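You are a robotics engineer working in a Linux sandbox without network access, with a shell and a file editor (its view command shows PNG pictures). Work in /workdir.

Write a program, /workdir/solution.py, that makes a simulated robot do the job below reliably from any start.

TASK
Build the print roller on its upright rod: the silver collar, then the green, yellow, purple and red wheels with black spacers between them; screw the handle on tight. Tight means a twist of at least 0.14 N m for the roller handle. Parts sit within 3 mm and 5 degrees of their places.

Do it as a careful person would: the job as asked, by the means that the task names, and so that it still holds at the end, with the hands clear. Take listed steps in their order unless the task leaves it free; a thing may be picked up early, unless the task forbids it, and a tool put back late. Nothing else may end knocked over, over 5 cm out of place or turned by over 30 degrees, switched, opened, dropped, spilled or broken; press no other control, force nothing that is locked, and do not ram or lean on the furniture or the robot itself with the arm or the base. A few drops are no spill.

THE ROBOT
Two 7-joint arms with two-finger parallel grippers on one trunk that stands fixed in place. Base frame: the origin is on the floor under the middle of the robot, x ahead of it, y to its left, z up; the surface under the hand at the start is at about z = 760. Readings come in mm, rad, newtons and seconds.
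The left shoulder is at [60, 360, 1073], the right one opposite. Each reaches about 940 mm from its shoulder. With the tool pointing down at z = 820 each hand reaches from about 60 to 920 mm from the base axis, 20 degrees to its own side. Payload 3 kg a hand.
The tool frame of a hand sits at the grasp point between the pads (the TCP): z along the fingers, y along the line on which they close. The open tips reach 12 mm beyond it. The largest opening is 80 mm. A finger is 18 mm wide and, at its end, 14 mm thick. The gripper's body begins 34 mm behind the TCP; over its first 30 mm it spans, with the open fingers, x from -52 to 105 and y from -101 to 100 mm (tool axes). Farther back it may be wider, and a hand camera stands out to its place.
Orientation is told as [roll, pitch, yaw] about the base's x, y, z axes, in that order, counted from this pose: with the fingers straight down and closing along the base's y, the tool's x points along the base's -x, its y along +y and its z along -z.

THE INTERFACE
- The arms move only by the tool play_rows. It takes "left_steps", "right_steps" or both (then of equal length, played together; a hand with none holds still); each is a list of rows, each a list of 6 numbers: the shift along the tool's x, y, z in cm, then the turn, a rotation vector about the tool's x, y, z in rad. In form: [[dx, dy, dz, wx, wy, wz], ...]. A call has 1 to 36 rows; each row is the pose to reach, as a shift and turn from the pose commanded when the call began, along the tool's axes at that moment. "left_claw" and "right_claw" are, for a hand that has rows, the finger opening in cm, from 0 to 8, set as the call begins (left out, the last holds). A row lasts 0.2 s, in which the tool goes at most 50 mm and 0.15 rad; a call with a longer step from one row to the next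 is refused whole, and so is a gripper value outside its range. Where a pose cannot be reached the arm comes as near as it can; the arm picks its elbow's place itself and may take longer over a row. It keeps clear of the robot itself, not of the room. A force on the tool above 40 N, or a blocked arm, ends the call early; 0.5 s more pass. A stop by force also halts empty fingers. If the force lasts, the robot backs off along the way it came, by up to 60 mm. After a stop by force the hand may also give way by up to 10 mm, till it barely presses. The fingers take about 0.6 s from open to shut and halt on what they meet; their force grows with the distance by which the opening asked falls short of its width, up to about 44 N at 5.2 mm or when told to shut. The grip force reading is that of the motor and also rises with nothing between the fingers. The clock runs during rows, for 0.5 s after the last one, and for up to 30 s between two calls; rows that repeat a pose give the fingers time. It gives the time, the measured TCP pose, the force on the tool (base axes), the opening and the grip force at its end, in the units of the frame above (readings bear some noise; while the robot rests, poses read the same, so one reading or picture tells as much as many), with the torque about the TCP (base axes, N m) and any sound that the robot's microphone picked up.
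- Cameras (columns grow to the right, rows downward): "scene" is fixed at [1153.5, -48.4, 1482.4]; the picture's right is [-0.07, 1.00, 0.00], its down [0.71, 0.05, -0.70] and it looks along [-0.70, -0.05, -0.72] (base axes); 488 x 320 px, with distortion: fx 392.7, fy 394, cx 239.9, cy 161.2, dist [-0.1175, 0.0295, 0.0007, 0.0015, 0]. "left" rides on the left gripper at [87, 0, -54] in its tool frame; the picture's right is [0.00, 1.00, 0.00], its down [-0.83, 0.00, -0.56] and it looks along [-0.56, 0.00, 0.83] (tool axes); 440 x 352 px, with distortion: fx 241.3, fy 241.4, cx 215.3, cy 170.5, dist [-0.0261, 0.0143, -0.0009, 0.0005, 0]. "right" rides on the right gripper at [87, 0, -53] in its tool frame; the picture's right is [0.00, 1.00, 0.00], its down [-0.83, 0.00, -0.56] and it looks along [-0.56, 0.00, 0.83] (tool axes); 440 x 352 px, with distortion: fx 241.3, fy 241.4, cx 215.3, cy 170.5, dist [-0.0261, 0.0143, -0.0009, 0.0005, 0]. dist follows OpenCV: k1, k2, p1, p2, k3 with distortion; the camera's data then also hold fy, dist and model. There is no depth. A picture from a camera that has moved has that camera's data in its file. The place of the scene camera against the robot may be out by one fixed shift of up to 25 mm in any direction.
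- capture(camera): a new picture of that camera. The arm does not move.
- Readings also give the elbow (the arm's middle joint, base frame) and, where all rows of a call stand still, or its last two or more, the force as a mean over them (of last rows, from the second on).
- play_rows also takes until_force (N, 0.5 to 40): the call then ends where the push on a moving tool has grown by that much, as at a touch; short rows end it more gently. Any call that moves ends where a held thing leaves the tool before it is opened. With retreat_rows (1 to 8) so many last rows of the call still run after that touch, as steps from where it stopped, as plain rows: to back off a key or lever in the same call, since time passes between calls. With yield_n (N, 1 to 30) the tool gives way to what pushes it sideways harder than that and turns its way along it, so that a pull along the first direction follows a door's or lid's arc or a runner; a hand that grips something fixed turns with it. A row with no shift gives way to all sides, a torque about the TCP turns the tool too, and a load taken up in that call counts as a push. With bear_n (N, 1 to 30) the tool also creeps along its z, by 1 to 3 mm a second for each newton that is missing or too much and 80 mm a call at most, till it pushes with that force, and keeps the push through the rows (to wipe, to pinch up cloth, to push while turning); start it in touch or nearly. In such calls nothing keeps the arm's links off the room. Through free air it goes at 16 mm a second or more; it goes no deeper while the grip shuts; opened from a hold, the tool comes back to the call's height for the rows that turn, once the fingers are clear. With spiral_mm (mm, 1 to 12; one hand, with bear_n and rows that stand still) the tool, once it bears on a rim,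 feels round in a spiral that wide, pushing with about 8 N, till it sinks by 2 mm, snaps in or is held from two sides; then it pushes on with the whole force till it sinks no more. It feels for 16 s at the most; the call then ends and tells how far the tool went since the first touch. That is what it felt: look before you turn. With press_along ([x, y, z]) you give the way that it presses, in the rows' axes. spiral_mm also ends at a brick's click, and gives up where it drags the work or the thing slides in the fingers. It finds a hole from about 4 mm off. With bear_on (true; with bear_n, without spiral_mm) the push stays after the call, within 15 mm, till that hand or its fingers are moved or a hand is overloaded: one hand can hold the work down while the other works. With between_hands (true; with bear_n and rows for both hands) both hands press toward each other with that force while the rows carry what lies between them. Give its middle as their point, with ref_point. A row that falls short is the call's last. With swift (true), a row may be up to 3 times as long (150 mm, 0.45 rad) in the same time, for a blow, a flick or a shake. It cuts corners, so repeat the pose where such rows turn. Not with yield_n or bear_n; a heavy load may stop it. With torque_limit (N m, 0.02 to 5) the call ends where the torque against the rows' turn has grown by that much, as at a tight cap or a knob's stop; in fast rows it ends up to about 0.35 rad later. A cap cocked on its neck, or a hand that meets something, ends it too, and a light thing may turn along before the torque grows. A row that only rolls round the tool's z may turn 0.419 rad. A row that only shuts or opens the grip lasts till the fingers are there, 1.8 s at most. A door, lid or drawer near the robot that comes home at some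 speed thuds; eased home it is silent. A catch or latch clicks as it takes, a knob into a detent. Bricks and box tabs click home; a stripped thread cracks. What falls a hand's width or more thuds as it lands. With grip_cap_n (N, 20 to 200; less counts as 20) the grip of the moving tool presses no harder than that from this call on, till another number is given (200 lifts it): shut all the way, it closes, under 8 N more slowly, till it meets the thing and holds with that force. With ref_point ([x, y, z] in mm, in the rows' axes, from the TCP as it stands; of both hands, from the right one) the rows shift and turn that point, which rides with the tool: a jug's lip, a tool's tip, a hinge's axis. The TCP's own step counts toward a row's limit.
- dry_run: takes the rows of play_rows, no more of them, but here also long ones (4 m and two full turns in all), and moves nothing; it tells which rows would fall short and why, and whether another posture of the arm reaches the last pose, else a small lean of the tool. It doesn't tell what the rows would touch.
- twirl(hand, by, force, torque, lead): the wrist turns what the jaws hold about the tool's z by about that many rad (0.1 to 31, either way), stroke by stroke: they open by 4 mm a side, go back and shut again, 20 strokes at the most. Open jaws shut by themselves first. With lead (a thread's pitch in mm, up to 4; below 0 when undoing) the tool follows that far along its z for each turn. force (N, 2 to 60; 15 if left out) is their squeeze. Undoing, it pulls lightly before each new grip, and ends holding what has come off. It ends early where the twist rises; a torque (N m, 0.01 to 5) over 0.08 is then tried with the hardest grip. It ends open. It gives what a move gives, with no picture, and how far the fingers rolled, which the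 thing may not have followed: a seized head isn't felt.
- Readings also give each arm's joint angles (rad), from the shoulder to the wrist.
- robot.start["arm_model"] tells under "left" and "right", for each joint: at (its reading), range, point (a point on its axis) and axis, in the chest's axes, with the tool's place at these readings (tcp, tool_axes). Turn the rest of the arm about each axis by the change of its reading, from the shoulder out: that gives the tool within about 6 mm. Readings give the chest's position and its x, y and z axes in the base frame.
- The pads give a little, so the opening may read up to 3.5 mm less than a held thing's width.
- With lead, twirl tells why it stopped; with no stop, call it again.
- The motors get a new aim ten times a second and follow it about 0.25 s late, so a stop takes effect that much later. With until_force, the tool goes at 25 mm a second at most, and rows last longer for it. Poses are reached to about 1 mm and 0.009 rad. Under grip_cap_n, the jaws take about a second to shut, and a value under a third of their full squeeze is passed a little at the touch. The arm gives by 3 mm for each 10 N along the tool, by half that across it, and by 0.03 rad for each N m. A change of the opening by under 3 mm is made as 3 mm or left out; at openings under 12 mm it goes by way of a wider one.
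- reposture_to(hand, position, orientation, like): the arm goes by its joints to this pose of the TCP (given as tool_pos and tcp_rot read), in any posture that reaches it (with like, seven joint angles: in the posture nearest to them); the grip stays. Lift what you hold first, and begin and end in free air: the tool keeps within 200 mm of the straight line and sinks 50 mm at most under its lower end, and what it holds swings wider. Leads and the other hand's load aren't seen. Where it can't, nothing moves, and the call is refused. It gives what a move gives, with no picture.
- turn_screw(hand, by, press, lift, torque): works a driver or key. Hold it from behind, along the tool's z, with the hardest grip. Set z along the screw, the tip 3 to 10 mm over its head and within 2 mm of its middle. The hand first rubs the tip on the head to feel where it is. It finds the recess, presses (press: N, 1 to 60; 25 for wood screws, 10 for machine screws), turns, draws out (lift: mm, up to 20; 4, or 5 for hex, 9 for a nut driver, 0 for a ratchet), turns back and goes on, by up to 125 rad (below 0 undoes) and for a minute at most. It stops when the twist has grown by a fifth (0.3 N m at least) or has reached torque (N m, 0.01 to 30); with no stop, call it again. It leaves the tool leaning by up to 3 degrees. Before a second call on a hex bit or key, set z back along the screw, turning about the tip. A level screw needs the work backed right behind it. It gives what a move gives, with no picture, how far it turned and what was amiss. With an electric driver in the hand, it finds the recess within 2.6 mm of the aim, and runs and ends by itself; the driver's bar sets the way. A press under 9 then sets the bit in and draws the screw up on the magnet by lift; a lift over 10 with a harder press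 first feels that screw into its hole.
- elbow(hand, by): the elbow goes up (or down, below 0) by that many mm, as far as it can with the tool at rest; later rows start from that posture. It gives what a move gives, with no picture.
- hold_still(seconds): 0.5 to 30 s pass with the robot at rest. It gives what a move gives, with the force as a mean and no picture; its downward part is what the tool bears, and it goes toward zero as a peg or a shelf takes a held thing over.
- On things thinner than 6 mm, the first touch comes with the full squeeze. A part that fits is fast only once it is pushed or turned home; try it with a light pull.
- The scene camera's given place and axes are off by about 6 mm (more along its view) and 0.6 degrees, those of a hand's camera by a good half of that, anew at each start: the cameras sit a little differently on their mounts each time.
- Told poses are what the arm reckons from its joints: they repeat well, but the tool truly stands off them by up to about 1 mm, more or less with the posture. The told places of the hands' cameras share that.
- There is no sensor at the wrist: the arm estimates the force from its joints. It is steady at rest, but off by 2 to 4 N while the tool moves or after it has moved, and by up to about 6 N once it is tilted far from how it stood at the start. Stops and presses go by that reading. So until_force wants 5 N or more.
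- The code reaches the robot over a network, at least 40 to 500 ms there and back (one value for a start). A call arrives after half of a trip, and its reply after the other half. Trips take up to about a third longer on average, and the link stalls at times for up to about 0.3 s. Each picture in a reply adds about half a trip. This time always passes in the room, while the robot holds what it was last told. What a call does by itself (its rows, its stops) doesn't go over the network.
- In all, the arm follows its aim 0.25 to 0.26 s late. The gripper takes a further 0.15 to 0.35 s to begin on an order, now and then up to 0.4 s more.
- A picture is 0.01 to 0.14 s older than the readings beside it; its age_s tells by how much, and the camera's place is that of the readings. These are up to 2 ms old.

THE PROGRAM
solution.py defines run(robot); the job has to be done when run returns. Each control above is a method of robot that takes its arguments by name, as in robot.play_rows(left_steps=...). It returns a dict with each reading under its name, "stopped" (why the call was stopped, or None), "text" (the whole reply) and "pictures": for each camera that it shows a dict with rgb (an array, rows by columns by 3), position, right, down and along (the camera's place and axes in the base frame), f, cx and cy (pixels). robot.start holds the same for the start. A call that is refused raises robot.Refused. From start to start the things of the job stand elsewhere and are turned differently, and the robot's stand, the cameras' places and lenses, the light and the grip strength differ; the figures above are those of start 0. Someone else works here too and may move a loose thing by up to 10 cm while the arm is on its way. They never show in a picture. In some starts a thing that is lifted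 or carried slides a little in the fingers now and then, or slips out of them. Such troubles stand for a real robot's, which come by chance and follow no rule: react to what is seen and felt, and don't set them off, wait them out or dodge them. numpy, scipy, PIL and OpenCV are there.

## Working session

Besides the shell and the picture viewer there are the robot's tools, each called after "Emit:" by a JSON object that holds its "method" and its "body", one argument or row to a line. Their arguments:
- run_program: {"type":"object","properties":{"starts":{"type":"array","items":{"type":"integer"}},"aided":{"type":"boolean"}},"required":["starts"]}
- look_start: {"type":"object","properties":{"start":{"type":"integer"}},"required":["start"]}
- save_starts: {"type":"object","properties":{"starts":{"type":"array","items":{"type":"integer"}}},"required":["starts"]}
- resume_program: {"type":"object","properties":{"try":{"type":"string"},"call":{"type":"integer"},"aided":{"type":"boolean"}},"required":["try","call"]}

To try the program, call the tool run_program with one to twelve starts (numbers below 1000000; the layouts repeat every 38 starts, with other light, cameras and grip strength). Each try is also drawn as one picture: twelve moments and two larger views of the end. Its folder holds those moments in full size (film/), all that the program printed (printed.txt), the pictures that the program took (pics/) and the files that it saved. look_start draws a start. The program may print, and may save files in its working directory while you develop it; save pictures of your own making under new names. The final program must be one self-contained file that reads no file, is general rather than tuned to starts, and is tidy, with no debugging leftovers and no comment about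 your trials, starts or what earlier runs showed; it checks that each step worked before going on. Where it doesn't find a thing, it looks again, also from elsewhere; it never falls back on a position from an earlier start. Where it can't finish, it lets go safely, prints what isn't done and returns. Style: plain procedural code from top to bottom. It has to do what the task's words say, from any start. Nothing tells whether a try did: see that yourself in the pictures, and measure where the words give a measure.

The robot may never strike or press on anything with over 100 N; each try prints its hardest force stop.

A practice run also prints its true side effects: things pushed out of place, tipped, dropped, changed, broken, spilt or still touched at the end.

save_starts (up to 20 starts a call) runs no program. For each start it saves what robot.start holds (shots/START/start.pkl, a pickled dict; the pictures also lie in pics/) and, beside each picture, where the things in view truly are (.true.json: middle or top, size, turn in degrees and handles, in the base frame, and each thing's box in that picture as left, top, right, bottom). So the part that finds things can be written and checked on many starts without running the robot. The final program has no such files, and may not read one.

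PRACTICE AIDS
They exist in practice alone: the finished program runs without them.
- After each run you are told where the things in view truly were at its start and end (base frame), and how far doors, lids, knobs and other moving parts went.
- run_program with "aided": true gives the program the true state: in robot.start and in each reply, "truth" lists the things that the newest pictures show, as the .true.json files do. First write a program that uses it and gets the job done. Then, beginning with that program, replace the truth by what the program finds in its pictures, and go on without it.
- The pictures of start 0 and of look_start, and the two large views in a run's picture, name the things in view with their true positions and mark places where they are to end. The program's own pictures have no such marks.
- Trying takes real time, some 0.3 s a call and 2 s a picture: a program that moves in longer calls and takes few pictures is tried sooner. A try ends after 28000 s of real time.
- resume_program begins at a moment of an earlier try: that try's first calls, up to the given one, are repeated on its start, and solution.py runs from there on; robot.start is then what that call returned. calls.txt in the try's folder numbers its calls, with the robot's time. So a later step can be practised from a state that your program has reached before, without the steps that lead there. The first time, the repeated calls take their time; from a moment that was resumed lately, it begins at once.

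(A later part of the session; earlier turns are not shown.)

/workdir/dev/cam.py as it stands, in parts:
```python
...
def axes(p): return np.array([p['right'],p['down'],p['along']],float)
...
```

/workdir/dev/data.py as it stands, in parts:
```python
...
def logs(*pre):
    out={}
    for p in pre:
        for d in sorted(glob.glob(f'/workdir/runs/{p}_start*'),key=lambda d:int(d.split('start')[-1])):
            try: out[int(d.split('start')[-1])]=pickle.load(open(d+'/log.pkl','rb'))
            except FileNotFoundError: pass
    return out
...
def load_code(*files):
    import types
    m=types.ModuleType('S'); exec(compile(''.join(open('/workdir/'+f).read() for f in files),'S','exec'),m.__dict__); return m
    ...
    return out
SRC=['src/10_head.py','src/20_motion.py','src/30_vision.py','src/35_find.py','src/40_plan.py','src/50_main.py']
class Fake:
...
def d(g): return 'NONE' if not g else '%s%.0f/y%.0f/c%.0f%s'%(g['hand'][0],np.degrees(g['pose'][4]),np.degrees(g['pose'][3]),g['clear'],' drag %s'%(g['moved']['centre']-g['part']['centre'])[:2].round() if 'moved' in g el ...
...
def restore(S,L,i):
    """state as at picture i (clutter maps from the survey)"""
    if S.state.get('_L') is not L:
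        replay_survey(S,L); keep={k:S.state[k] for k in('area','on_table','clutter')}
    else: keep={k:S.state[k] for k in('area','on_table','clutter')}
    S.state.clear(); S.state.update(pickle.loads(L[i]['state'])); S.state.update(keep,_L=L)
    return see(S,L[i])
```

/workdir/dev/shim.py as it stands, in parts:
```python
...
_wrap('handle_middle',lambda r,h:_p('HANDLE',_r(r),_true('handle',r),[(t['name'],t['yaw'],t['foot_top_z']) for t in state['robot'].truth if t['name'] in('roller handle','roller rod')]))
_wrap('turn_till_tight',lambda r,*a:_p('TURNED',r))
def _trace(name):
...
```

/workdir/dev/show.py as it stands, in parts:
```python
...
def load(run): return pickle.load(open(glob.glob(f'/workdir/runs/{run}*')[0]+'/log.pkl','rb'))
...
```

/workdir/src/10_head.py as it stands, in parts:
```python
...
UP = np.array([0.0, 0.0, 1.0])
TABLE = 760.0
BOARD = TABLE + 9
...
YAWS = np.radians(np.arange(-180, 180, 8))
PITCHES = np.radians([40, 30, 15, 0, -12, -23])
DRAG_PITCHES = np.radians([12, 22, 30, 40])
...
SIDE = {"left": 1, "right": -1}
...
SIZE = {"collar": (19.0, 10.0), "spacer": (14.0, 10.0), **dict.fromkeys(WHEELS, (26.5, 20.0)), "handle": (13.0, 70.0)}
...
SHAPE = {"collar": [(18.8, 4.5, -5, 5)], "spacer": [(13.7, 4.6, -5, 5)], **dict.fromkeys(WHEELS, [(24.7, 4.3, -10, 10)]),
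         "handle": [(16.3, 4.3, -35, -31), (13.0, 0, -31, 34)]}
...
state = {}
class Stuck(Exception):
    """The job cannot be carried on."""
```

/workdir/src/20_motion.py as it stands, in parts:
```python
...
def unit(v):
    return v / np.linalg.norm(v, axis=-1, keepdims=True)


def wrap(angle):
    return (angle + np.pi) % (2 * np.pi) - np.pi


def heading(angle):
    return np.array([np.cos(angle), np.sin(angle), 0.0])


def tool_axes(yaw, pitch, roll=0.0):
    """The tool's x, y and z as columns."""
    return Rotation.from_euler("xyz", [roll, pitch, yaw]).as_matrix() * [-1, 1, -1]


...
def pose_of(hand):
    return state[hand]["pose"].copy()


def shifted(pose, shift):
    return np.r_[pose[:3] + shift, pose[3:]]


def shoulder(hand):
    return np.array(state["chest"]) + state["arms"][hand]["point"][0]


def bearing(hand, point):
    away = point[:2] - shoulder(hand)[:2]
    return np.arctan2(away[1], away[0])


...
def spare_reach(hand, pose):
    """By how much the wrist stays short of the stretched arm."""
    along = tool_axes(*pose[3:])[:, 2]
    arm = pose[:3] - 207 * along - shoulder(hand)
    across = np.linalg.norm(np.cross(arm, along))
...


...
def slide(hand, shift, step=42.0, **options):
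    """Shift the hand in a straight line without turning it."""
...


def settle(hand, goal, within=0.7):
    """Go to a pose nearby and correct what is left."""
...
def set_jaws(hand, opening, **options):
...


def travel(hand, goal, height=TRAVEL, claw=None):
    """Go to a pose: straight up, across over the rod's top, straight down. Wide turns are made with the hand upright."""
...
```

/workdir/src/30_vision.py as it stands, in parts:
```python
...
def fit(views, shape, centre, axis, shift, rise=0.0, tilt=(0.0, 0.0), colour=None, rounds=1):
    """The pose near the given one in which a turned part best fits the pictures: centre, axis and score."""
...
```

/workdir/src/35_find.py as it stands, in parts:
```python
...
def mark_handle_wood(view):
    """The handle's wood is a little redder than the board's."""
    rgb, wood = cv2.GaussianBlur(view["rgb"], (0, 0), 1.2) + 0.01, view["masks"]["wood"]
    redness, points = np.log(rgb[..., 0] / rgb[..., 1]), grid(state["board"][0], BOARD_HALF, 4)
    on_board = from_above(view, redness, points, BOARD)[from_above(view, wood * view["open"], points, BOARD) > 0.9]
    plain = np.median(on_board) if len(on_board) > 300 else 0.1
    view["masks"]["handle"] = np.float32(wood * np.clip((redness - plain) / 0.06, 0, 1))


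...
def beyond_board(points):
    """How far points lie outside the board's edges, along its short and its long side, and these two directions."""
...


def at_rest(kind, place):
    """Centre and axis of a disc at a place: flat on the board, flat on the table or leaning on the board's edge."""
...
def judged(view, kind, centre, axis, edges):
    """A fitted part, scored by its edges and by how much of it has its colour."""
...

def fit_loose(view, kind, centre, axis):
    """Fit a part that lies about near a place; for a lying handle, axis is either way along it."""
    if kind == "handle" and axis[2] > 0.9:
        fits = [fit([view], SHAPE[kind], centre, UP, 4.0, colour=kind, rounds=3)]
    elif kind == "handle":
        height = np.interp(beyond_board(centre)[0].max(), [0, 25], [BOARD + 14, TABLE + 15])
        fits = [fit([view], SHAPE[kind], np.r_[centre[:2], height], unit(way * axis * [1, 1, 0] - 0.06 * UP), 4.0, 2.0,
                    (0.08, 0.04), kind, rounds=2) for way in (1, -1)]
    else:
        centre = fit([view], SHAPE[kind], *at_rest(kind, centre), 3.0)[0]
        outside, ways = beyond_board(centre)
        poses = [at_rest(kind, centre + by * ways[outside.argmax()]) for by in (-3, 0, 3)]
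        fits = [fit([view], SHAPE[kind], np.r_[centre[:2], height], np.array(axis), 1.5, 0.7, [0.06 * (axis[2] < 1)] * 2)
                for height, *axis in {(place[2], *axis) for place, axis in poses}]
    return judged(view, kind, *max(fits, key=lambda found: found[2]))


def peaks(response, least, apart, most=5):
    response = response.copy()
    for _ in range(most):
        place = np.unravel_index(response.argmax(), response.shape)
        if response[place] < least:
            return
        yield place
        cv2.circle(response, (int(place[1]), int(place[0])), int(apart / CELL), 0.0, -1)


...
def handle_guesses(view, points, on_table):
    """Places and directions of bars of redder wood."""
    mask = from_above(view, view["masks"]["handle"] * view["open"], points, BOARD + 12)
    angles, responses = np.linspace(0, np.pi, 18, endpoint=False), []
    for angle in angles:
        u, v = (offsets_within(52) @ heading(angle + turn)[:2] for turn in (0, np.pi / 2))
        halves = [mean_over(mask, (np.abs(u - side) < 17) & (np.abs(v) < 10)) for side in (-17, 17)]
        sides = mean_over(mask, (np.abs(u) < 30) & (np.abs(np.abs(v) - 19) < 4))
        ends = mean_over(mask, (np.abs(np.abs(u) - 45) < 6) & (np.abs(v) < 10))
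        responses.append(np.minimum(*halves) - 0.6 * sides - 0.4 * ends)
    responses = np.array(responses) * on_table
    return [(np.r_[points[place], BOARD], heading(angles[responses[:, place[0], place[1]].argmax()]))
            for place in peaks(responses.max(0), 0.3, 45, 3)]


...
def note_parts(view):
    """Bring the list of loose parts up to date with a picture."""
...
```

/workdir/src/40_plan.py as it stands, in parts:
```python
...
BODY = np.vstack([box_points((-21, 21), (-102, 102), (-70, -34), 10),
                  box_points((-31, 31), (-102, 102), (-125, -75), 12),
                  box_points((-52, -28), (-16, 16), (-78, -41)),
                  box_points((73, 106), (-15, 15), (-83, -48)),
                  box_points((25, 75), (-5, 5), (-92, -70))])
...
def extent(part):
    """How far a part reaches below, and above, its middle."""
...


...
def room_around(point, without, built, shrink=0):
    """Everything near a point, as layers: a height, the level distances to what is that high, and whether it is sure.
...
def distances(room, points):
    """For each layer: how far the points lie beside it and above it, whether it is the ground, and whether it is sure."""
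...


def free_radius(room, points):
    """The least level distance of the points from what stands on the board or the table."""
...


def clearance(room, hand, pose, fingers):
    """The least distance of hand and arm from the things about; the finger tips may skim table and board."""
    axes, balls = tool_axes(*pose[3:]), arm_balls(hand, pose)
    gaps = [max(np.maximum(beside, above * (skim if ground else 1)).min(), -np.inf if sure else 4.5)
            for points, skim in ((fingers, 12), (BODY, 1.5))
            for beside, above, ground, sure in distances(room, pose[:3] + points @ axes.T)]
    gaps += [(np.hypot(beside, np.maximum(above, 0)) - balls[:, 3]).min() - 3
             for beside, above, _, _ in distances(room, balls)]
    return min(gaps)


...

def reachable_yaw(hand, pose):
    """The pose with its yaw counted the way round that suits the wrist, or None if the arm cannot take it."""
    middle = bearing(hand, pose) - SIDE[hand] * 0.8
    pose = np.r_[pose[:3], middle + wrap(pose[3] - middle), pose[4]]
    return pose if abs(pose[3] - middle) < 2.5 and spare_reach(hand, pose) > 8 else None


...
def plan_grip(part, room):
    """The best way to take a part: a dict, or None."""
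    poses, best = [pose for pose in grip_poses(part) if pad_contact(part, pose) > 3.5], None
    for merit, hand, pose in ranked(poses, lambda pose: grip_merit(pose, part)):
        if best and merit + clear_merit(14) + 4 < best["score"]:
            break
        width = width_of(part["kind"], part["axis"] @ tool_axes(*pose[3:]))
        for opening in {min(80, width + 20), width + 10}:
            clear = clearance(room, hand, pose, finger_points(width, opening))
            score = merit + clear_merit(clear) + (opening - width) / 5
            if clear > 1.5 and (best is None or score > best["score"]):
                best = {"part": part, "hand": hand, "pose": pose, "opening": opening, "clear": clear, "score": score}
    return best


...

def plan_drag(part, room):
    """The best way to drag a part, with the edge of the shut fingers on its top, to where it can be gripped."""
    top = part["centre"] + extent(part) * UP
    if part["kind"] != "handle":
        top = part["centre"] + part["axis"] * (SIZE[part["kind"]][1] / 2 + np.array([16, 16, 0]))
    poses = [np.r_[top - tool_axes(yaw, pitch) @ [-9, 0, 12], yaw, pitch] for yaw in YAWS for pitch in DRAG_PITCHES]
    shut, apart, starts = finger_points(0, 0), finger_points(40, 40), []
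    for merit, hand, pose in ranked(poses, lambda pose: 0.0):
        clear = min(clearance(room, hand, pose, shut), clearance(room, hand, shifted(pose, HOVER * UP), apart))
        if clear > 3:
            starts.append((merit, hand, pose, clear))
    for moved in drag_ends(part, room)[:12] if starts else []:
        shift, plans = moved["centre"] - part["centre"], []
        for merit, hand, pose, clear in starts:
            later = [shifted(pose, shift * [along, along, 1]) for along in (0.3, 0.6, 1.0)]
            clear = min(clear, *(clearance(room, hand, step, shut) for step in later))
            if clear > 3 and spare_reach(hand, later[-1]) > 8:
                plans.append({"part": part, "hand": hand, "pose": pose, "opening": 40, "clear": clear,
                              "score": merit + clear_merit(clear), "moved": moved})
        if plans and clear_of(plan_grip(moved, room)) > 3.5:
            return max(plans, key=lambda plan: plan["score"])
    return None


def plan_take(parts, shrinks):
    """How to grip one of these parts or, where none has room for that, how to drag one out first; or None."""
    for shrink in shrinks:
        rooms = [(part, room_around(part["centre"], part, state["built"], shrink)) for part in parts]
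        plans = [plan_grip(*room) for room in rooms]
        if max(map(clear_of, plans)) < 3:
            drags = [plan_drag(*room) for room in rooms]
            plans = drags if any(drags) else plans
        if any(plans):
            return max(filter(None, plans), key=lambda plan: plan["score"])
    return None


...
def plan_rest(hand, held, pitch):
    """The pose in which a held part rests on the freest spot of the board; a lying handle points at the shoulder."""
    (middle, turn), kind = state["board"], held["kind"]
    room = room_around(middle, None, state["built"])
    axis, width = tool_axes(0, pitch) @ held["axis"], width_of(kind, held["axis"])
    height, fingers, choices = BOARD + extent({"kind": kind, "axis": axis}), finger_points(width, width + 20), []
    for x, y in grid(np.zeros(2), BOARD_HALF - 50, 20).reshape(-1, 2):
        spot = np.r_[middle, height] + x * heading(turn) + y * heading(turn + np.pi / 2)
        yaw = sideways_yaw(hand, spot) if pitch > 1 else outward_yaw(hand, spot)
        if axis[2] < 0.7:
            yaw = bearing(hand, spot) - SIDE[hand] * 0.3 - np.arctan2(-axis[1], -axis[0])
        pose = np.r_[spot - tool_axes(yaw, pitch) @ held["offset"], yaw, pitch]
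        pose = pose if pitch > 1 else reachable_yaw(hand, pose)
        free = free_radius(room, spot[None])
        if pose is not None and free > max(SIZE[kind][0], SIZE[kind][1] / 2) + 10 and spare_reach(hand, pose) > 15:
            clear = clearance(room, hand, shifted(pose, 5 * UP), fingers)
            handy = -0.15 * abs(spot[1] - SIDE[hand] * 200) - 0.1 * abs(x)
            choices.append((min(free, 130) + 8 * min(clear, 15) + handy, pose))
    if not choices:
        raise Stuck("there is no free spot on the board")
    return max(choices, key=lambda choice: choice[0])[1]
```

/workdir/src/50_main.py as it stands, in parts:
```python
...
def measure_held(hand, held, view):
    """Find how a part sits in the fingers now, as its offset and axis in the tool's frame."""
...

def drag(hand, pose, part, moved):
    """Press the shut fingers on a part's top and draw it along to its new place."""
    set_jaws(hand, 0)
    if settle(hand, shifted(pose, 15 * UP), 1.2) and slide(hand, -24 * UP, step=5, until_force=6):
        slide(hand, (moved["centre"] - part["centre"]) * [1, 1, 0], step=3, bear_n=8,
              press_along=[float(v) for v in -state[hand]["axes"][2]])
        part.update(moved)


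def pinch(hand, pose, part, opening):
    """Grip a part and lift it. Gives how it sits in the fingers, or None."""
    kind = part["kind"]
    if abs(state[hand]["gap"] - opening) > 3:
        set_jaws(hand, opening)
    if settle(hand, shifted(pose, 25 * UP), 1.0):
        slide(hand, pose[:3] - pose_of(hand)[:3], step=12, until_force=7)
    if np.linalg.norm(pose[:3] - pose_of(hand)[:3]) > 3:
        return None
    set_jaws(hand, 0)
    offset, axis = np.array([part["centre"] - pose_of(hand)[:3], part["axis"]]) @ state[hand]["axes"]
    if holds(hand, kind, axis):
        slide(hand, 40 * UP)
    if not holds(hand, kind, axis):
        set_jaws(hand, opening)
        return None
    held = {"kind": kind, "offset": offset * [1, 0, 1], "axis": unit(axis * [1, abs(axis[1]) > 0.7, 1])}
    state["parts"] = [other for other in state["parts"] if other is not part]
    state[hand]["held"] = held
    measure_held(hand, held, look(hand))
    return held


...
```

```bash
cd /workdir; cp -r src dev/src_020; python3 - <<'E'
p='src/30_vision.py'; s=open(p).read()
print(s.count('view["masks"]["handle"] = '))
p='src/35_find.py'; s2=open(p).read()
for p in ('src/30_vision.py','src/35_find.py'):
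    s=open(p).read()
    s=s.replace('''    view["masks"]["handle"] = np.float32(wood * np.clip((redness - plain) / 0.06, 0, 1))
''','''    for name, least in (("redder", 0.0), ("handle", 0.6)):
        view["masks"][name] = np.float32(wood * np.clip((redness - plain) / 0.06, least, 1))
''')
    s=s.replace('view["masks"]["handle"] * view["open"], points, BOARD + 12','view["masks"]["redder"] * view["open"], points, BOARD + 12')
    if 'def fit_loose' in s:
        old=s[s.index('def fit_loose'):s.index('def peaks')]
        new='''def fit_on_rim(view, kind, centre):
    """Fit a disc that stands on its rim near the line of sight through a point."""
    height = (BOARD if beyond_board(centre)[0].max() < 0 else TABLE) + SHAPE[kind][0][0]
    centre = centre + (view["eye"] - centre) * (height - centre[2]) / (view["eye"][2] - centre[2])
    fits = [fit([view], SHAPE[kind], centre, heading(yaw), 3.0, 0.0, (0.35, 0.0)) for yaw in np.arange(4) * np.pi / 4]
    return judged(view, kind, *max(fits, key=lambda found: found[2]))


def fit_loose(view, kind, centre, axis):
    """Fit a part that lies about near a place; for a lying handle, axis is either way along it."""
    if kind == "handle" and axis[2] > 0.9:
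        fits = [fit([view], SHAPE[kind], centre, UP, 4.0, colour=kind, rounds=3)]
    elif kind == "handle":
        height = np.interp(beyond_board(centre)[0].max(), [0, 25], [BOARD + 14, TABLE + 15])
        fits = [fit([view], SHAPE[kind], np.r_[centre[:2], height], unit(way * axis * [1, 1, 0] - 0.06 * UP), 4.0, 2.0,
                    (0.08, 0.04), kind, rounds=2) for way in (1, -1)]
    else:
        centre = fit([view], SHAPE[kind], *at_rest(kind, centre), 3.0)[0]
        outside, ways = beyond_board(centre)
        poses = [at_rest(kind, centre + by * ways[outside.argmax()]) for by in (-3, 0, 3)]
        fits = [fit([view], SHAPE[kind], np.r_[centre[:2], height], np.array(axis), 1.5, 0.7, [0.06 * (axis[2] < 1)] * 2)
                for height, *axis in {(place[2], *axis) for place, axis in poses}]
    part = judged(view, kind, *max(fits, key=lambda found: found[2]))
    if kind != "handle" and part["score"] < 0.55:
        standing = fit_on_rim(view, kind, part["centre"])
        if standing["score"] > max(0.52, part["score"] + 0.1):
            return standing
    return part


'''
        s=s.replace(old,new)
    open(p,'w').write(s)
E
cat > /tmp/v.py <<'E'
import sys; sys.path.insert(0,'/workdir/dev')
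from data import *
import cv2; cv2.setNumThreads(1)
from multiprocessing import Pool
S=load_code(*SRC)
def job(s):
    L=logs1(s); out=[]
    old=S.fit_on_rim; res=[]
    def w(v,k,c):
        r=old(v,k,c); res.append(r); return r
    S.fit_on_rim=w
    n=0
    for i,l in enumerate(L):
        if i>=7 and (l['tag'].startswith('take') or 'look_for' in l['tag']):
            v=restore(S,L,i); res.clear(); S.note_parts(v); n+=len(res)
            for p in S.state['parts']:
                if p['kind']!='handle' and p['axis'][2]<0.3 and any(p is r for r in res): out.append('%d/%d %s %.2f %s %s'%(s,i,p['kind'],p['score'],p['centre'].round(),p['axis'].round(2)))
            if len(S.state['built'])==8: out.append('%d/%d '%(s,i)+' '.join('h%.2f'%p['score'] for p in S.state['parts']))
            if s==7 and i>48: break
        if l['tag'].startswith('put_on_rod') and len(pickle.loads(l['state'])['built'])==8:
            v=restore(S,L,i); h=l['cam']; H=S.state[h]['held']; S.measure_held(h,H,v); t=[t for t in l['truth'] if t['name']=='roller handle'][0]
            out.append('held err %s tilt %.0f/%d'%((S.pose_of(h)[:3]+S.state[h]['axes']@H['offset']-t['centre']).round(1),np.degrees(np.arccos((S.state[h]['axes']@H['axis'])[2])),t['tilt']))
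    S.fit_on_rim=old
    return '%d: %d rim fits; '%(s,n)+' | '.join(out)
def logs1(s): return pickle.load(open('/workdir/runs/020_start%d/log.pkl'%s,'rb'))
if __name__=='__main__':
    for m in Pool(2).map(job,(22,7,0,18,17,12,14,9,2,3),1): print(m)
E
time python3 /tmp/v.py
```

```text
0
22: 42 rim fits; 22/8 spacer 0.71 [732. -56. 774.] [-0.61  0.79  0.  ] | 22/31 spacer 0.64 [734. -56. 774.] [-0.52  0.86  0.  ] | 22/38 spacer 0.64 [733. -56. 774.] [-0.7   0.72  0.  ] | 22/47 spacer 0.65 [733. -59. 774.] [-0.48  0.88  0.  ]
7: 16 rim fits; 7/44 h0.34 | 7/45  | 7/46  | 7/47 h0.62 | 7/48 h0.37 | 7/49 
0: 16 rim fits; 0/41 h0.65 | 0/43 h0.49 | held err [0.1 0.5 0.8] tilt 1/1
18: 9 rim fits; 18/42 h0.81 | 18/44 h0.53 | held err [ 0.2 -0.7  0.2] tilt 0/0
17: 3 rim fits; 17/40 h0.49 | 17/42 h0.49 | held err [ 0.8 -1.9 -1.4] tilt 0/0
12: 10 rim fits; 12/43 h0.63 | 12/45 h0.54 | held err [ 0.1 -1.3 -1.2] tilt 0/1
14: 25 rim fits; 14/43 h0.56 | 14/45 h0.49 | held err [0.1 0.3 0.2] tilt 0/0
9: 40 rim fits; 9/46 h0.68 | 9/48 h0.56 | held err [0.6 0.2 0.6] tilt 0/0
2: 24 rim fits; 2/45 h0.53
3: 17 rim fits; 3/41 h0.27 | 3/42 h0.27 | 3/43 h0.40 | 3/44 h0.56 | 3/45 h0.73
real	3m29.208s
user	4m47.567s
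sys	0m2.416s
```

```bash
cd /workdir; python3 - <<'E'
p='src/10_head.py'; s=open(p).read()
s=s.replace("np.radians([40, 30, 15, 0, -12, -23])","np.radians([40, 30, 24, 15, 0, -12, -23])"); open(p,'w').write(s)
p='src/40_plan.py'; s=open(p).read()
old=s[s.index('    gaps = [max(np.maximum(beside'):s.index('    gaps += [(np.hypot')]
new='''    gaps = [np.maximum(beside, above * (skim if ground else 1) if sure else np.maximum(above, 4.5 + above / 8)).min()
            for points, skim in ((fingers, 12), (BODY, 1.5))
            for beside, above, ground, sure in distances(room, pose[:3] + points @ axes.T)]
'''
s=s.replace(old,new)
s=s.replace('if clear > 1.5 and (best is None','if clear > 1 and (best is None')
old=s[s.index('def plan_drag'):s.index('    shut, apart, starts')]
new='''def press_pose(part, yaw, pitch):
    """The pose in which the edge of the shut fingers touches the middle of a part's top."""
    axis, edge = part["axis"], heading(yaw + np.pi / 2)
    top = extent(part) * UP
    if axis[2] > 0.3:
        top = axis * SIZE[part["kind"]][1] / 2 + 12 * edge * np.clip(6 * edge @ axis, -1, 1)
    return np.r_[part["centre"] + top - tool_axes(yaw, pitch) @ [-9, 0, 12], yaw, pitch]


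def plan_drag(part, room):
    """The best way to drag a part, with the shut fingers on its top, to where it can be gripped."""
    poses = [press_pose(part, yaw, pitch) for yaw in YAWS for pitch in DRAG_PITCHES]
'''
s=s.replace(old,new)
s=s.replace('''        if max(map(clear_of, plans)) < 3:
''','''        if not any(plans) or (max(map(clear_of, plans)) < 3 and not shrink):
''')
old=s[s.index('        if axis[2] < 0.7:\n            yaw = bearing'):s.index('            clear = clearance(room, hand, shifted(pose, 5 * UP), fingers)')]
new='''        if axis[2] < 0.7:
            aside = wrap(SIDE[hand] * 0.5 - np.arctan2(-axis[1], -axis[0]))
            yaw = middle_yaw(hand, spot) + np.clip(aside, -2.3, 2.3)
        pose = np.r_[spot - tool_axes(yaw, pitch) @ held["offset"], yaw, pitch]
        pose = pose if pitch > 1 else reachable_yaw(hand, pose)
        if pose is not None and spare_reach(hand, pose) > 15:
            free = free_radius(room, spot[None])
'''
s=s.replace(old,new)
s=s.replace('''            choices.append((min(free, 130) + 8 * min(clear, 15) + handy, pose))
    if not choices:
        raise Stuck("there is no free spot on the board")''','''            choices.append((min(free, 130) + 3 * min(free, 50) + 8 * min(clear, 15) + handy, pose))
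    if not choices:
        raise Stuck("no spot on the board can be reached")''')
s=s.replace('''def reachable_yaw(hand, pose):
    """The pose with its yaw counted the way round that suits the wrist, or None if the arm cannot take it."""
    middle = bearing(hand, pose) - SIDE[hand] * 0.8
''','''def middle_yaw(hand, point):
    """The yaw at which the wrist is in the middle of its travel."""
    return bearing(hand, point) - SIDE[hand] * 0.8


def reachable_yaw(hand, pose):
    """The pose with its yaw counted the way round that suits the wrist, or None if the arm cannot take it."""
    middle = middle_yaw(hand, pose)
''')
s=s.replace("a lying handle points at the shoulder.","a lying handle's bore faces outward.")
open(p,'w').write(s)
p='src/50_main.py'; s=open(p).read()
old=s[s.index('def drag('):s.index('def pinch(')]
new='''def drag(hand, pose, part, moved):
    """Press the shut fingers on a part's top and draw it along to its new place, unless they slip off it."""
    set_jaws(hand, 0)
    if not (settle(hand, shifted(pose, 15 * UP), 1.2) and slide(hand, -24 * UP, step=5, until_force=6)):
        return
    shift = moved["centre"] - part["centre"]
    count = int(np.linalg.norm(shift) / 15) + 1
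    for _ in range(count):
        slide(hand, shift * [1, 1, 0] / count, step=3, bear_n=8, press_along=(-state[hand]["axes"][2]).tolist())
        if pose_of(hand)[2] < pose[2] + shift[2] - 5:
            return
    part.update(moved)


'''
s=s.replace(old,new)
s=s.replace('''    held = {"kind": kind, "offset": offset * [1, 0, 1],''','''    if kind != "handle" and axis[2] > 0:
        axis = -axis
    held = {"kind": kind, "offset": offset * [1, 0, 1],''')
open(p,'w').write(s)
E
cat > /tmp/dr2.py <<'E'
import sys,time; sys.path.insert(0,'/workdir/dev')
from data import *
import cv2
S=load_code(*SRC); D=logs('020')
for s,idx in ((22,(7,8)),(14,(7,)),(9,(7,))):
  for i in idx:
    v=restore(S,D[s],i)
    for again in (0,1):
        if again: S.note_parts(v)
        part=min([p for p in S.state['parts'] if p['kind']=='spacer'],key=lambda p:np.linalg.norm(p['centre'][:2]-S.state['rod'][:2]-[50,0])); t0=time.time()
        print(s,i,part['centre'].round(),part['axis'].round(2),[(d(S.plan_grip(part,r)),d(S.plan_drag(part,r))) for r in [S.room_around(part['centre'],part,[],sh) for sh in (0,5)]],d(S.plan_take([part],(0,5,12,40))))
for s in (2,3):
    L=D[s]; restore(S,L,len(L)-1); h=L[-1]['cam']; print(s,S.plan_rest(h,S.state[h]['held'],S.pose_of(h)[4]).round(2))
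E
python3 /tmp/dr2.py
```

```text
22 7 [695. -50. 773.] [0.63 0.   0.78] [('r24/y-12/c3', 'NONE'), ('r24/y-12/c3', 'NONE')] r24/y-12/c3
22 7 [698. -51. 773.] [ 0.66 -0.    0.75] [('r24/y-12/c3', 'NONE'), ('r24/y-12/c3', 'r22/y-12/c3 drag [ 19. -46.]')] r24/y-12/c3
22 8 [717. -98. 765.] [0. 0. 1.] [('r15/y180/c4', 'NONE'), ('r15/y172/c5', 'r12/y172/c4 drag [-1. 30.]')] r15/y180/c4
22 8 [732. -56. 774.] [-0.61  0.79  0.  ] [('NONE', 'r22/y-52/c5 drag [-22. -45.]'), ('r-23/y132/c2', 'r22/y-68/c5 drag [-22. -45.]')] r22/y-52/c5 drag [-22. -45.]
14 7 [747. 104. 772.] [0.53 0.   0.85] [('NONE', 'NONE'), ('NONE', 'l22/y76/c4 drag [58. 56.]')] l22/y76/c4 drag [58. 56.]
14 7 [746. 104. 773.] [ 0.64 -0.02  0.77] [('NONE', 'NONE'), ('NONE', 'l22/y76/c4 drag [58. 56.]')] l22/y76/c4 drag [58. 56.]
9 7 [699.  47. 770.] [0.43 0.02 0.9 ] [('NONE', 'NONE'), ('NONE', 'l30/y52/c4 drag [40. 69.]')] l30/y52/c4 drag [40. 69.]
9 7 [699.  48. 771.] [0.47 0.01 0.88] [('NONE', 'NONE'), ('NONE', 'l40/y68/c4 drag [40. 69.]')] l40/y68/c4 drag [40. 69.]
2 [ 7.2943e+02 -1.9721e+02  7.8810e+02  3.3400e+00  2.6000e-01]
3 [ 655.28 -202.6   792.06    3.36    0.  ]
```

```bash
cd /workdir; for s in 14 17; do grep -B12 "^TURNED" runs/020_start$s/dbg.txt | sed 's/<screw_handle//; s/turn_till_tight/ttt/; s/the commanded.*//' | cut -c1-190; done; grep -h "^TURNED\|^HANDLE" runs/020_start*/dbg.txt | cut -c1-100
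```

```text
  #274 t597 l set_jaws<ttt [695.9, 49.7, 1016.7] [-0.0, -0.0, -0.14] F [0.0, 0.9, 1.7] Tz 0.02 gap 43.8  
  #275 t600 l settle<ttt [695.1, 48.8, 1017.1] [-0.0, 0.0, 1.05] F [-1.4, 0.3, 0.9] Tz 0.1 gap 43.8  
  #276 t601 l settle<ttt [695.5, 50.8, 1016.7] [-0.0, 0.0, 1.04] F [-1.5, 0.9, 0.5] Tz 0.01 gap 43.8  
  #277 t603 l set_jaws<ttt [695.2, 50.6, 1016.5] [0.0, 0.0, 1.04] F [0.6, 0.1, 1.7] Tz 0.07 gap 25.8  
  #278 t604 l ttt [695.3, 50.4, 1016.6] [0.0, 0.0, 0.92] F [0.0, 1.2, 1.0] Tz 0.04 gap 25.8 STOP stopped in row 3 (left hand): the torque grew by the amount asked; 
  #279 t606 l set_jaws<ttt [695.3, 50.4, 1016.6] [0.0, 0.0, 0.92] F [0.0, 1.1, 0.9] Tz 0.07 gap 43.8  
  #280 t607 l settle<ttt [695.0, 50.5, 1016.6] [0.0, -0.0, 1.05] F [-0.1, 1.7, 1.3] Tz 0.08 gap 43.8  
  #281 t609 l set_jaws<ttt [695.7, 50.1, 1016.7] [0.0, -0.0, 1.05] F [0.0, 0.8, 1.2] Tz 0.04 gap 26.1  
  #282 t610 l ttt [695.6, 50.4, 1016.7] [0.0, -0.0, 1.03] F [0.5, 1.7, 1.7] Tz -0.24 gap 26.1 STOP stopped in row 2 (left hand): the torque grew by the amount asked; 
  #283 t611 l ttt [695.7, 50.6, 1016.7] [-0.0, -0.0, 0.95] F [-0.1, 1.1, 2.0] Tz 0.45 gap 25.8  
  #284 t613 l set_jaws<ttt [695.6, 50.4, 1016.7] [-0.0, -0.0, 0.93] F [0.2, 1.2, 1.9] Tz -0.03 gap 43.8  
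  #285 t618 l ttt [552.1, 120.0, 1087.0] [0.0, 0.0, -0.45] F [0.0, -0.4, 1.1] Tz -0.07 gap 43.8  
TURNED 25.2034301078945
  #276 t614 l ttt [795.8, 100.1, 1015.8] [-0.0, -0.26, 0.0] F [-1.5, -0.1, 0.8] Tz -0.1 gap 26.0 STOP stopped in row 16 (left hand): the torque grew by the amount asked; 
  #277 t616 l set_jaws<ttt [795.8, 100.0, 1015.7] [-0.0, -0.26, 0.0] F [-1.2, 0.3, -1.0] Tz 0.05 gap 44.0  
  #278 t618 l settle<ttt [795.7, 99.8, 1015.8] [-0.0, -0.26, 0.86] F [-1.4, 0.3, -0.1] Tz -0.01 gap 44.0  
  #279 t620 l set_jaws<ttt [795.6, 99.8, 1016.1] [-0.0, -0.26, 0.87] F [-2.0, 0.3, -0.6] Tz -0.02 gap 26.0  
  #280 t623 l ttt [795.9, 99.6, 1016.0] [0.0, -0.26, 0.63] F [-1.4, 0.6, -1.4] Tz -0.02 gap 26.0 STOP stopped in row 6 (left hand): the torque grew by the amount asked; 
  #281 t624 l set_jaws<ttt [795.9, 99.6, 1016.0] [0.0, -0.26, 0.64] F [-1.5, 0.2, -0.9] Tz 0.05 gap 44.0  
  #282 t626 l settle<ttt [795.8, 100.3, 1015.4] [-0.0, -0.26, 0.86] F [-0.2, 0.7, -0.3] Tz -0.02 gap 44.0  
  #283 t627 l set_jaws<ttt [795.6, 99.7, 1016.1] [-0.0, -0.26, 0.86] F [-0.7, 0.5, -1.0] Tz -0.05 gap 25.7  
  #284 t629 l ttt [795.4, 99.4, 1016.1] [0.0, -0.26, 0.74] F [-1.2, 0.8, -1.5] Tz -0.09 gap 25.7 STOP stopped in row 3 (left hand): the torque grew by the amount asked; 
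  #285 t630 l ttt [795.4, 100.1, 1016.1] [-0.0, -0.26, 0.66] F [-0.4, 0.0, -0.6] Tz 0.2 gap 25.7  
  #286 t632 l set_jaws<ttt [795.4, 99.9, 1016.2] [-0.0, -0.26, 0.65] F [-1.8, 0.5, -1.1] Tz -0.02 gap 43.7  
  #287 t635 l ttt [645.0, 153.6, 1085.9] [-0.0, -0.26, -0.34] F [-0.1, 1.2, -1.4] Tz 0.04 gap 43.7  
TURNED 25.158216595404923
HANDLE [745.2, -99.0, 1000.2] err [0.2, 1.0, 0.2] tilt 0 [('roller handle', -124.0, [965.0, 1035.0])
TURNED 25.33532256547027
HANDLE [745.2, -99.3, 996.2] err [0.2, 0.7, 1.2] tilt 0 [('roller handle', -128.0, [960.0, 1030.0]),
HANDLE [595.8, 49.0, 998.0] err [-0.2, -1.0, -2.0] tilt 0 [('roller handle', -83.0, [965.0, 1035.0])
TURNED 25.23284313643284
HANDLE [595.4, 50.1, 995.2] err [-0.6, 0.1, 0.2] tilt 0 [('roller handle', -87.0, [960.0, 1030.0]), 
HANDLE [695.3, 49.9, 998.9] err [0.3, -0.1, -1.1] tilt 0 [('roller handle', -117.0, [965.0, 1035.0])
TURNED 25.2034301078945
HANDLE [695.5, 50.3, 996.3] err [0.5, 0.3, 1.3] tilt 0 [('roller handle', -122.0, [960.0, 1030.0]), 
HANDLE [795.7, 99.7, 998.0] err [0.7, -0.3, -2.0] tilt 0 [('roller handle', -111.0, [965.0, 1035.0])
TURNED 25.158216595404923
HANDLE [796.1, 99.9, 995.2] err [0.1, -0.1, 0.2] tilt 0 [('roller handle', -115.0, [960.0, 1030.0]),
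HANDLE [694.6, -100.3, 998.7] err [-0.4, -0.3, -1.3] tilt 0 [('roller handle', 53.0, [965.0, 1035.0]
TURNED 25.26213858888458
HANDLE [694.0, -101.0, 996.2] err [-0.0, 0.0, 1.2] tilt 0 [('roller handle', 42.0, [960.0, 1030.0]),
HANDLE [647.2, 49.8, 999.7] err [1.2, -0.2, -0.3] tilt 0 [('roller handle', 87.0, [965.0, 1035.0]), 
TURNED 25.223842145068662
HANDLE [647.2, 50.9, 996.2] err [0.2, -0.1, 1.2] tilt 0 [('roller handle', 78.0, [960.0, 1030.0]), (
```

```bash
cd /workdir; ls runs | awk -F_ '{print $1}' | uniq -c | tr '\n' ' '; echo; grep -l "twirl" runs/*/calls.txt | tr '\n' ' '; echo; sed -n '/^HANDLE/,/^TURNED/p' runs/020_start17/dbg.txt | grep "l turn_till\|^HANDLE" | sed 's/<screw_handle//; s/turn_till_tight/ttt/; s/the commanded.*//' | cut -c1-150 | tail -8; tail -5 runs/020_start17/calls.txt | cut -c1-300
```

```text
      1 002       1 004       1 005       1 006       1 007       1 008       1 009       1 010       1 011       1 012       1 013       1 014       1 015       4 016      12 017       6 018       4 019      10 020 
runs/009_start0/calls.txt 
  #268 t596 l ttt [796.4, 99.6, 1015.2] [-0.0, -0.26, -1.43] F [-2.3, 0.2, -0.4] Tz 0.04 gap 25.7  
  #272 t605 l ttt [795.6, 99.3, 1016.4] [-0.0, -0.26, 0.79] F [-1.2, 1.5, 0.3] Tz 0.09 gap 26.0 STOP stopped in row 3 (left hand): the torque grew by 
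  #276 t614 l ttt [795.8, 100.1, 1015.8] [-0.0, -0.26, 0.0] F [-1.5, -0.1, 0.8] Tz -0.1 gap 26.0 STOP stopped in row 16 (left hand): the torque grew b
  #280 t623 l ttt [795.9, 99.6, 1016.0] [0.0, -0.26, 0.63] F [-1.4, 0.6, -1.4] Tz -0.02 gap 26.0 STOP stopped in row 6 (left hand): the torque grew by
  #284 t629 l ttt [795.4, 99.4, 1016.1] [0.0, -0.26, 0.74] F [-1.2, 0.8, -1.5] Tz -0.09 gap 25.7 STOP stopped in row 3 (left hand): the torque grew by
  #285 t630 l ttt [795.4, 100.1, 1016.1] [-0.0, -0.26, 0.66] F [-0.4, 0.0, -0.6] Tz 0.2 gap 25.7  
  #287 t635 l ttt [645.0, 153.6, 1085.9] [-0.0, -0.26, -0.34] F [-0.1, 1.2, -1.4] Tz 0.04 gap 43.7  
HANDLE [796.1, 99.9, 995.2] err [0.1, -0.1, 0.2] tilt 0 [('roller handle', -115.0, [960.0, 1030.0]), ('roller rod', -95.0, [769.0, 972.0])]
291 647.9 s play_rows
292 649.7 s play_rows
293 655.0 s play_rows
294 660.2 s play_rows
295 665.1 s play_rows
```

```bash
cd /workdir; for r in 009 010 011 012 013 014 015; do echo "== $r: $(wc -l < runs/${r}_start0/calls.txt 2>/dev/null) $(ls -d runs/${r}*)"; tail -7 runs/${r}_*/printed.txt | cut -c1-230; done
```

```text
== 009: 39 runs/009_start0
    roller rod [745.0, -100.0, 870.0] -66.0 0 [769.0, 972.0]
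twirl r -> [745.1, -100.2, 1014.6] [0.005, 0.0, 0.011] F [0.0, -0.5, -0.1] T [-0.15, 0.04, 0.07] gap 40.7 0.1 t 107.8  ['fingers rolled: 6.283', 'strokes: 4']
    roller handle [745.0, -100.0, 1000.0] -114.0 0 [965.0, 1035.0]
    roller rod [745.0, -100.0, 870.0] 10.0 0 [769.0, 972.0]
twirl r -> [745.1, -100.7, 1014.7] [0.014, 0.0, 0.009] F [1.6, -1.2, -0.3] T [0.03, 0.14, -0.02] gap 40.7 0.2 t 138.1  ['fingers rolled: 6.283', 'strokes: 4']
    roller handle [745.0, -100.0, 999.0] -115.0 0 [964.0, 1034.0]
    roller rod [745.0, -100.0, 870.0] 47.0 0 [769.0, 972.0]
== 010:  runs/010_start5
    r=getattr(s.r,name)(**kw)
           ~~~~~~~~~~~~^^
Refused: row 1 steps farther than a row can; nothing moved
== 011:  runs/011_start5
{'name': 'spacer ring', 'centre': [752.0, -9.0, 988.0], 'size': [28.0, 28.0, 10.0], 'yaw': -15.0, 'tilt': 1, 'foot_top_z': [982.0, 993.0]} [ 0.4 -0.1 10.7]
{'name': 'spacer ring', 'centre': [795.0, 0.0, 934.0], 'size': [28.0, 28.0, 10.0], 'yaw': -15.0, 'tilt': 0, 'foot_top_z': [929.0, 939.0]} [{'name': 'roller rod', 'centre': [795.0, 0.0, 870.0], 'size': [34.0, 34.0, 203.0], 'yaw': -
{'kind': 'red', 'centre': array([785., 110., 779.]), 'axis': array([0., 0., 1.])} {'hand': 'left', 'pose': array([ 7.8500e+02,  1.1000e+02,  7.8509e+02, -3.5600e+00,  5.2000e-01]), 'opening': np.float64(73.0), 'clear': np.float64(
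gap 52.2 52.2
{'name': 'print wheel', 'centre': [752.0, 10.0, 991.0], 'size': [53.0, 53.0, 20.0], 'yaw': -79.0, 'tilt': 1, 'foot_top_z': [981.0, 1002.0]} [-1.   0.3  7.3]
{'name': 'print wheel', 'centre': [795.0, 0.0, 949.0], 'size': [53.0, 53.0, 20.0], 'yaw': -78.0, 'tilt': 0, 'foot_top_z': [939.0, 959.0]} [{'name': 'roller rod', 'centre': [795.0, 0.0, 870.0], 'size': [34.0, 34.0, 203.0], 'yaw': -
real 375 s, cpu 2 s, 58 pictures
== 012:  runs/012_start5
    roller rod [795.0, 0.0, 870.0] -90.0 0 [769.0, 972.0]
  #43 t353 play_ r [795.2, 0.4, 1059.3] [-0.004, 0.524, -2.929] F [-0.1, -0.3, -0.2] Tz 0.15 gap 44.8  
    q [0.099, 0.719, 0.527, 1.3, -0.667, 0.756, -2.538] [316.0, -293.0, 1264.0]
    roller handle [794.0, 0.0, 1000.0] 96.0 0 [965.0, 1035.0]
    roller rod [795.0, 0.0, 870.0] -90.0 0 [769.0, 972.0]
{'stopped': None, 'text': 'right hand would fall short: row 2 (row 2: the arm is stretched; short by 138.0 mm and 0.052 rad; no clear posture reaches the last pose from here)', 'right hand would fall short': 'row 2 (row 2: the arm
real 188 s, cpu 1 s, 12 pictures
== 013:  runs/013_start5
0 grip L F [-2.6, 1.1, 3.1] T [0.39, 0.01, 0.06] R F [0.4, 0.1, -0.1] T [-0.05, 0.05, 0.05] 0.0 34.0
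  turn [ 7.8530e+02 -2.0000e+00  1.0454e+03 -5.3000e-01 -4.6000e-01] L F [5.0, -1.5, 2.1] T [0.17, 0.73, 0.08] R F [-6.2, -2.3, 16.2] T [0.18, -0.1, 0.1] 0.0 34.2 fell short
    roller handle [802.0, 0.0, 1000.0] 79.0 2 [964.0, 1035.0]
    roller rod [798.0, 0.0, 871.0] -89.0 2 [769.0, 972.0]
L F [5.3, -1.2, 2.1] T [0.13, 0.7, 0.06] R F [-5.2, -2.7, 16.3] T [0.21, -0.08, 0.1] 0.0 34.0
[{'name': 'print wheel', 'centre': [797.0, 0.0, 859.0], 'size': [53.0, 53.0, 20.0], 'yaw': -21.0, 'tilt': 2, 'foot_top_z': [848.0, 870.0]}, {'name': 'print wheel', 'centre': [798.0, 0.0, 889.0], 'size': [53.0, 53.0, 20.0], 'yaw': 
real 179 s, cpu 1 s, 4 pictures
== 014:  runs/014_start5
12 grip L F [0.3, 1.9, 1.8] T [0.31, 0.05, -0.16] R F [0.0, 1.4, -1.0] T [-0.16, 0.1, 0.08] 25.5 17.2
  #63 t530 play_ r [795.9, 0.2, 1016.5] [-0.002, -0.522, 0.167] F [0.3, -0.4, -0.6] Tz -0.18 gap 25.9 stopped in row 13 (right hand): the torque grew by the amount asked; the commanded pose is now the measured on 
  turn [795.9, 0.2, 1016.5, -0.29, -0.52] L F [-3.8, -0.1, 2.4] T [0.25, -0.02, 0.29] R F [0.3, -0.4, -0.6] T [-0.21, -0.08, -0.18] 25.9 18.5 stopped in row 13 (right hand): the torque grew by the amount asked; the commanded pose 
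    roller handle [795.0, 0.0, 995.0] 98.0 0 [960.0, 1030.0]
    roller rod [795.0, 0.0, 870.0] -91.0 0 [769.0, 972.0]
L F [-0.8, 0.2, 2.5] T [0.44, -0.04, 0.08] R F [-0.1, -0.2, -0.3] T [0.06, 0.05, -0.01] 25.9 18.8
real 1545 s, cpu 1 s, 10 pictures
== 015:  runs/015_start5
26 L F [0.5, 0.3, 6.2] T [0.36, 0.23, -0.7] R F [1.0, 1.9, -8.3] T [0.0, -0.06, 0.47] 25.5 43.8 [(62.0, 962.0), (-123.0, 771.0), [-55.0, -6.0, -41.0, -111.0]] None
17 L F [0.6, 2.1, 6.5] T [0.23, 0.19, -0.65] R F [0.5, 0.0, -7.7] T [-0.1, -0.22, 0.33] 25.5 43.6 [(54.0, 962.0), (-132.0, 772.0), [-63.0, -15.0, -50.0, -119.0]] None
6 L F [0.5, 1.0, 5.1] T [0.08, 0.14, -0.67] R F [0.6, 0.4, -9.5] T [-0.06, -0.19, 0.51] 25.9 43.7 [(43.0, 963.0), (-143.0, 772.0), [-75.0, -26.0, -61.0, -130.0]] None
-12 L F [-0.9, 0.5, 7.8] T [0.39, 0.08, -0.34] R F [0.9, 0.8, -8.0] T [0.05, 0.07, 0.37] 25.9 44.2 [(25.0, 963.0), (-160.0, 772.0), [-92.0, -43.0, -78.0, -148.0]] None
-34 L F [-0.3, 1.8, 3.9] T [0.32, 0.08, -0.31] R F [-0.3, 1.1, -4.7] T [-0.04, 0.12, 0.27] 25.9 43.7 [(3.0, 962.0), (177.0, 771.0), [-114.0, -66.0, -101.0, -170.0]] None
open L F [-0.5, 1.1, 0.2] T [0.43, 0.01, 0.01] R F [-0.1, 0.3, 0.1] T [0.02, 0.06, 0.01] 37.7 0.1 [(3.0, 961.0), (178.0, 770.0), [-114.0, -65.0, -100.0, -170.0]]
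real 333 s, cpu 2 s, 19 picturesbash: runs/010_start0/calls.txt: No such file or directory
bash: runs/011_start0/calls.txt: No such file or directory
bash: runs/012_start0/calls.txt: No such file or directory
bash: runs/013_start0/calls.txt: No such file or directory
bash: runs/014_start0/calls.txt: No such file or directory
bash: runs/015_start0/calls.txt: No such file or directory
```

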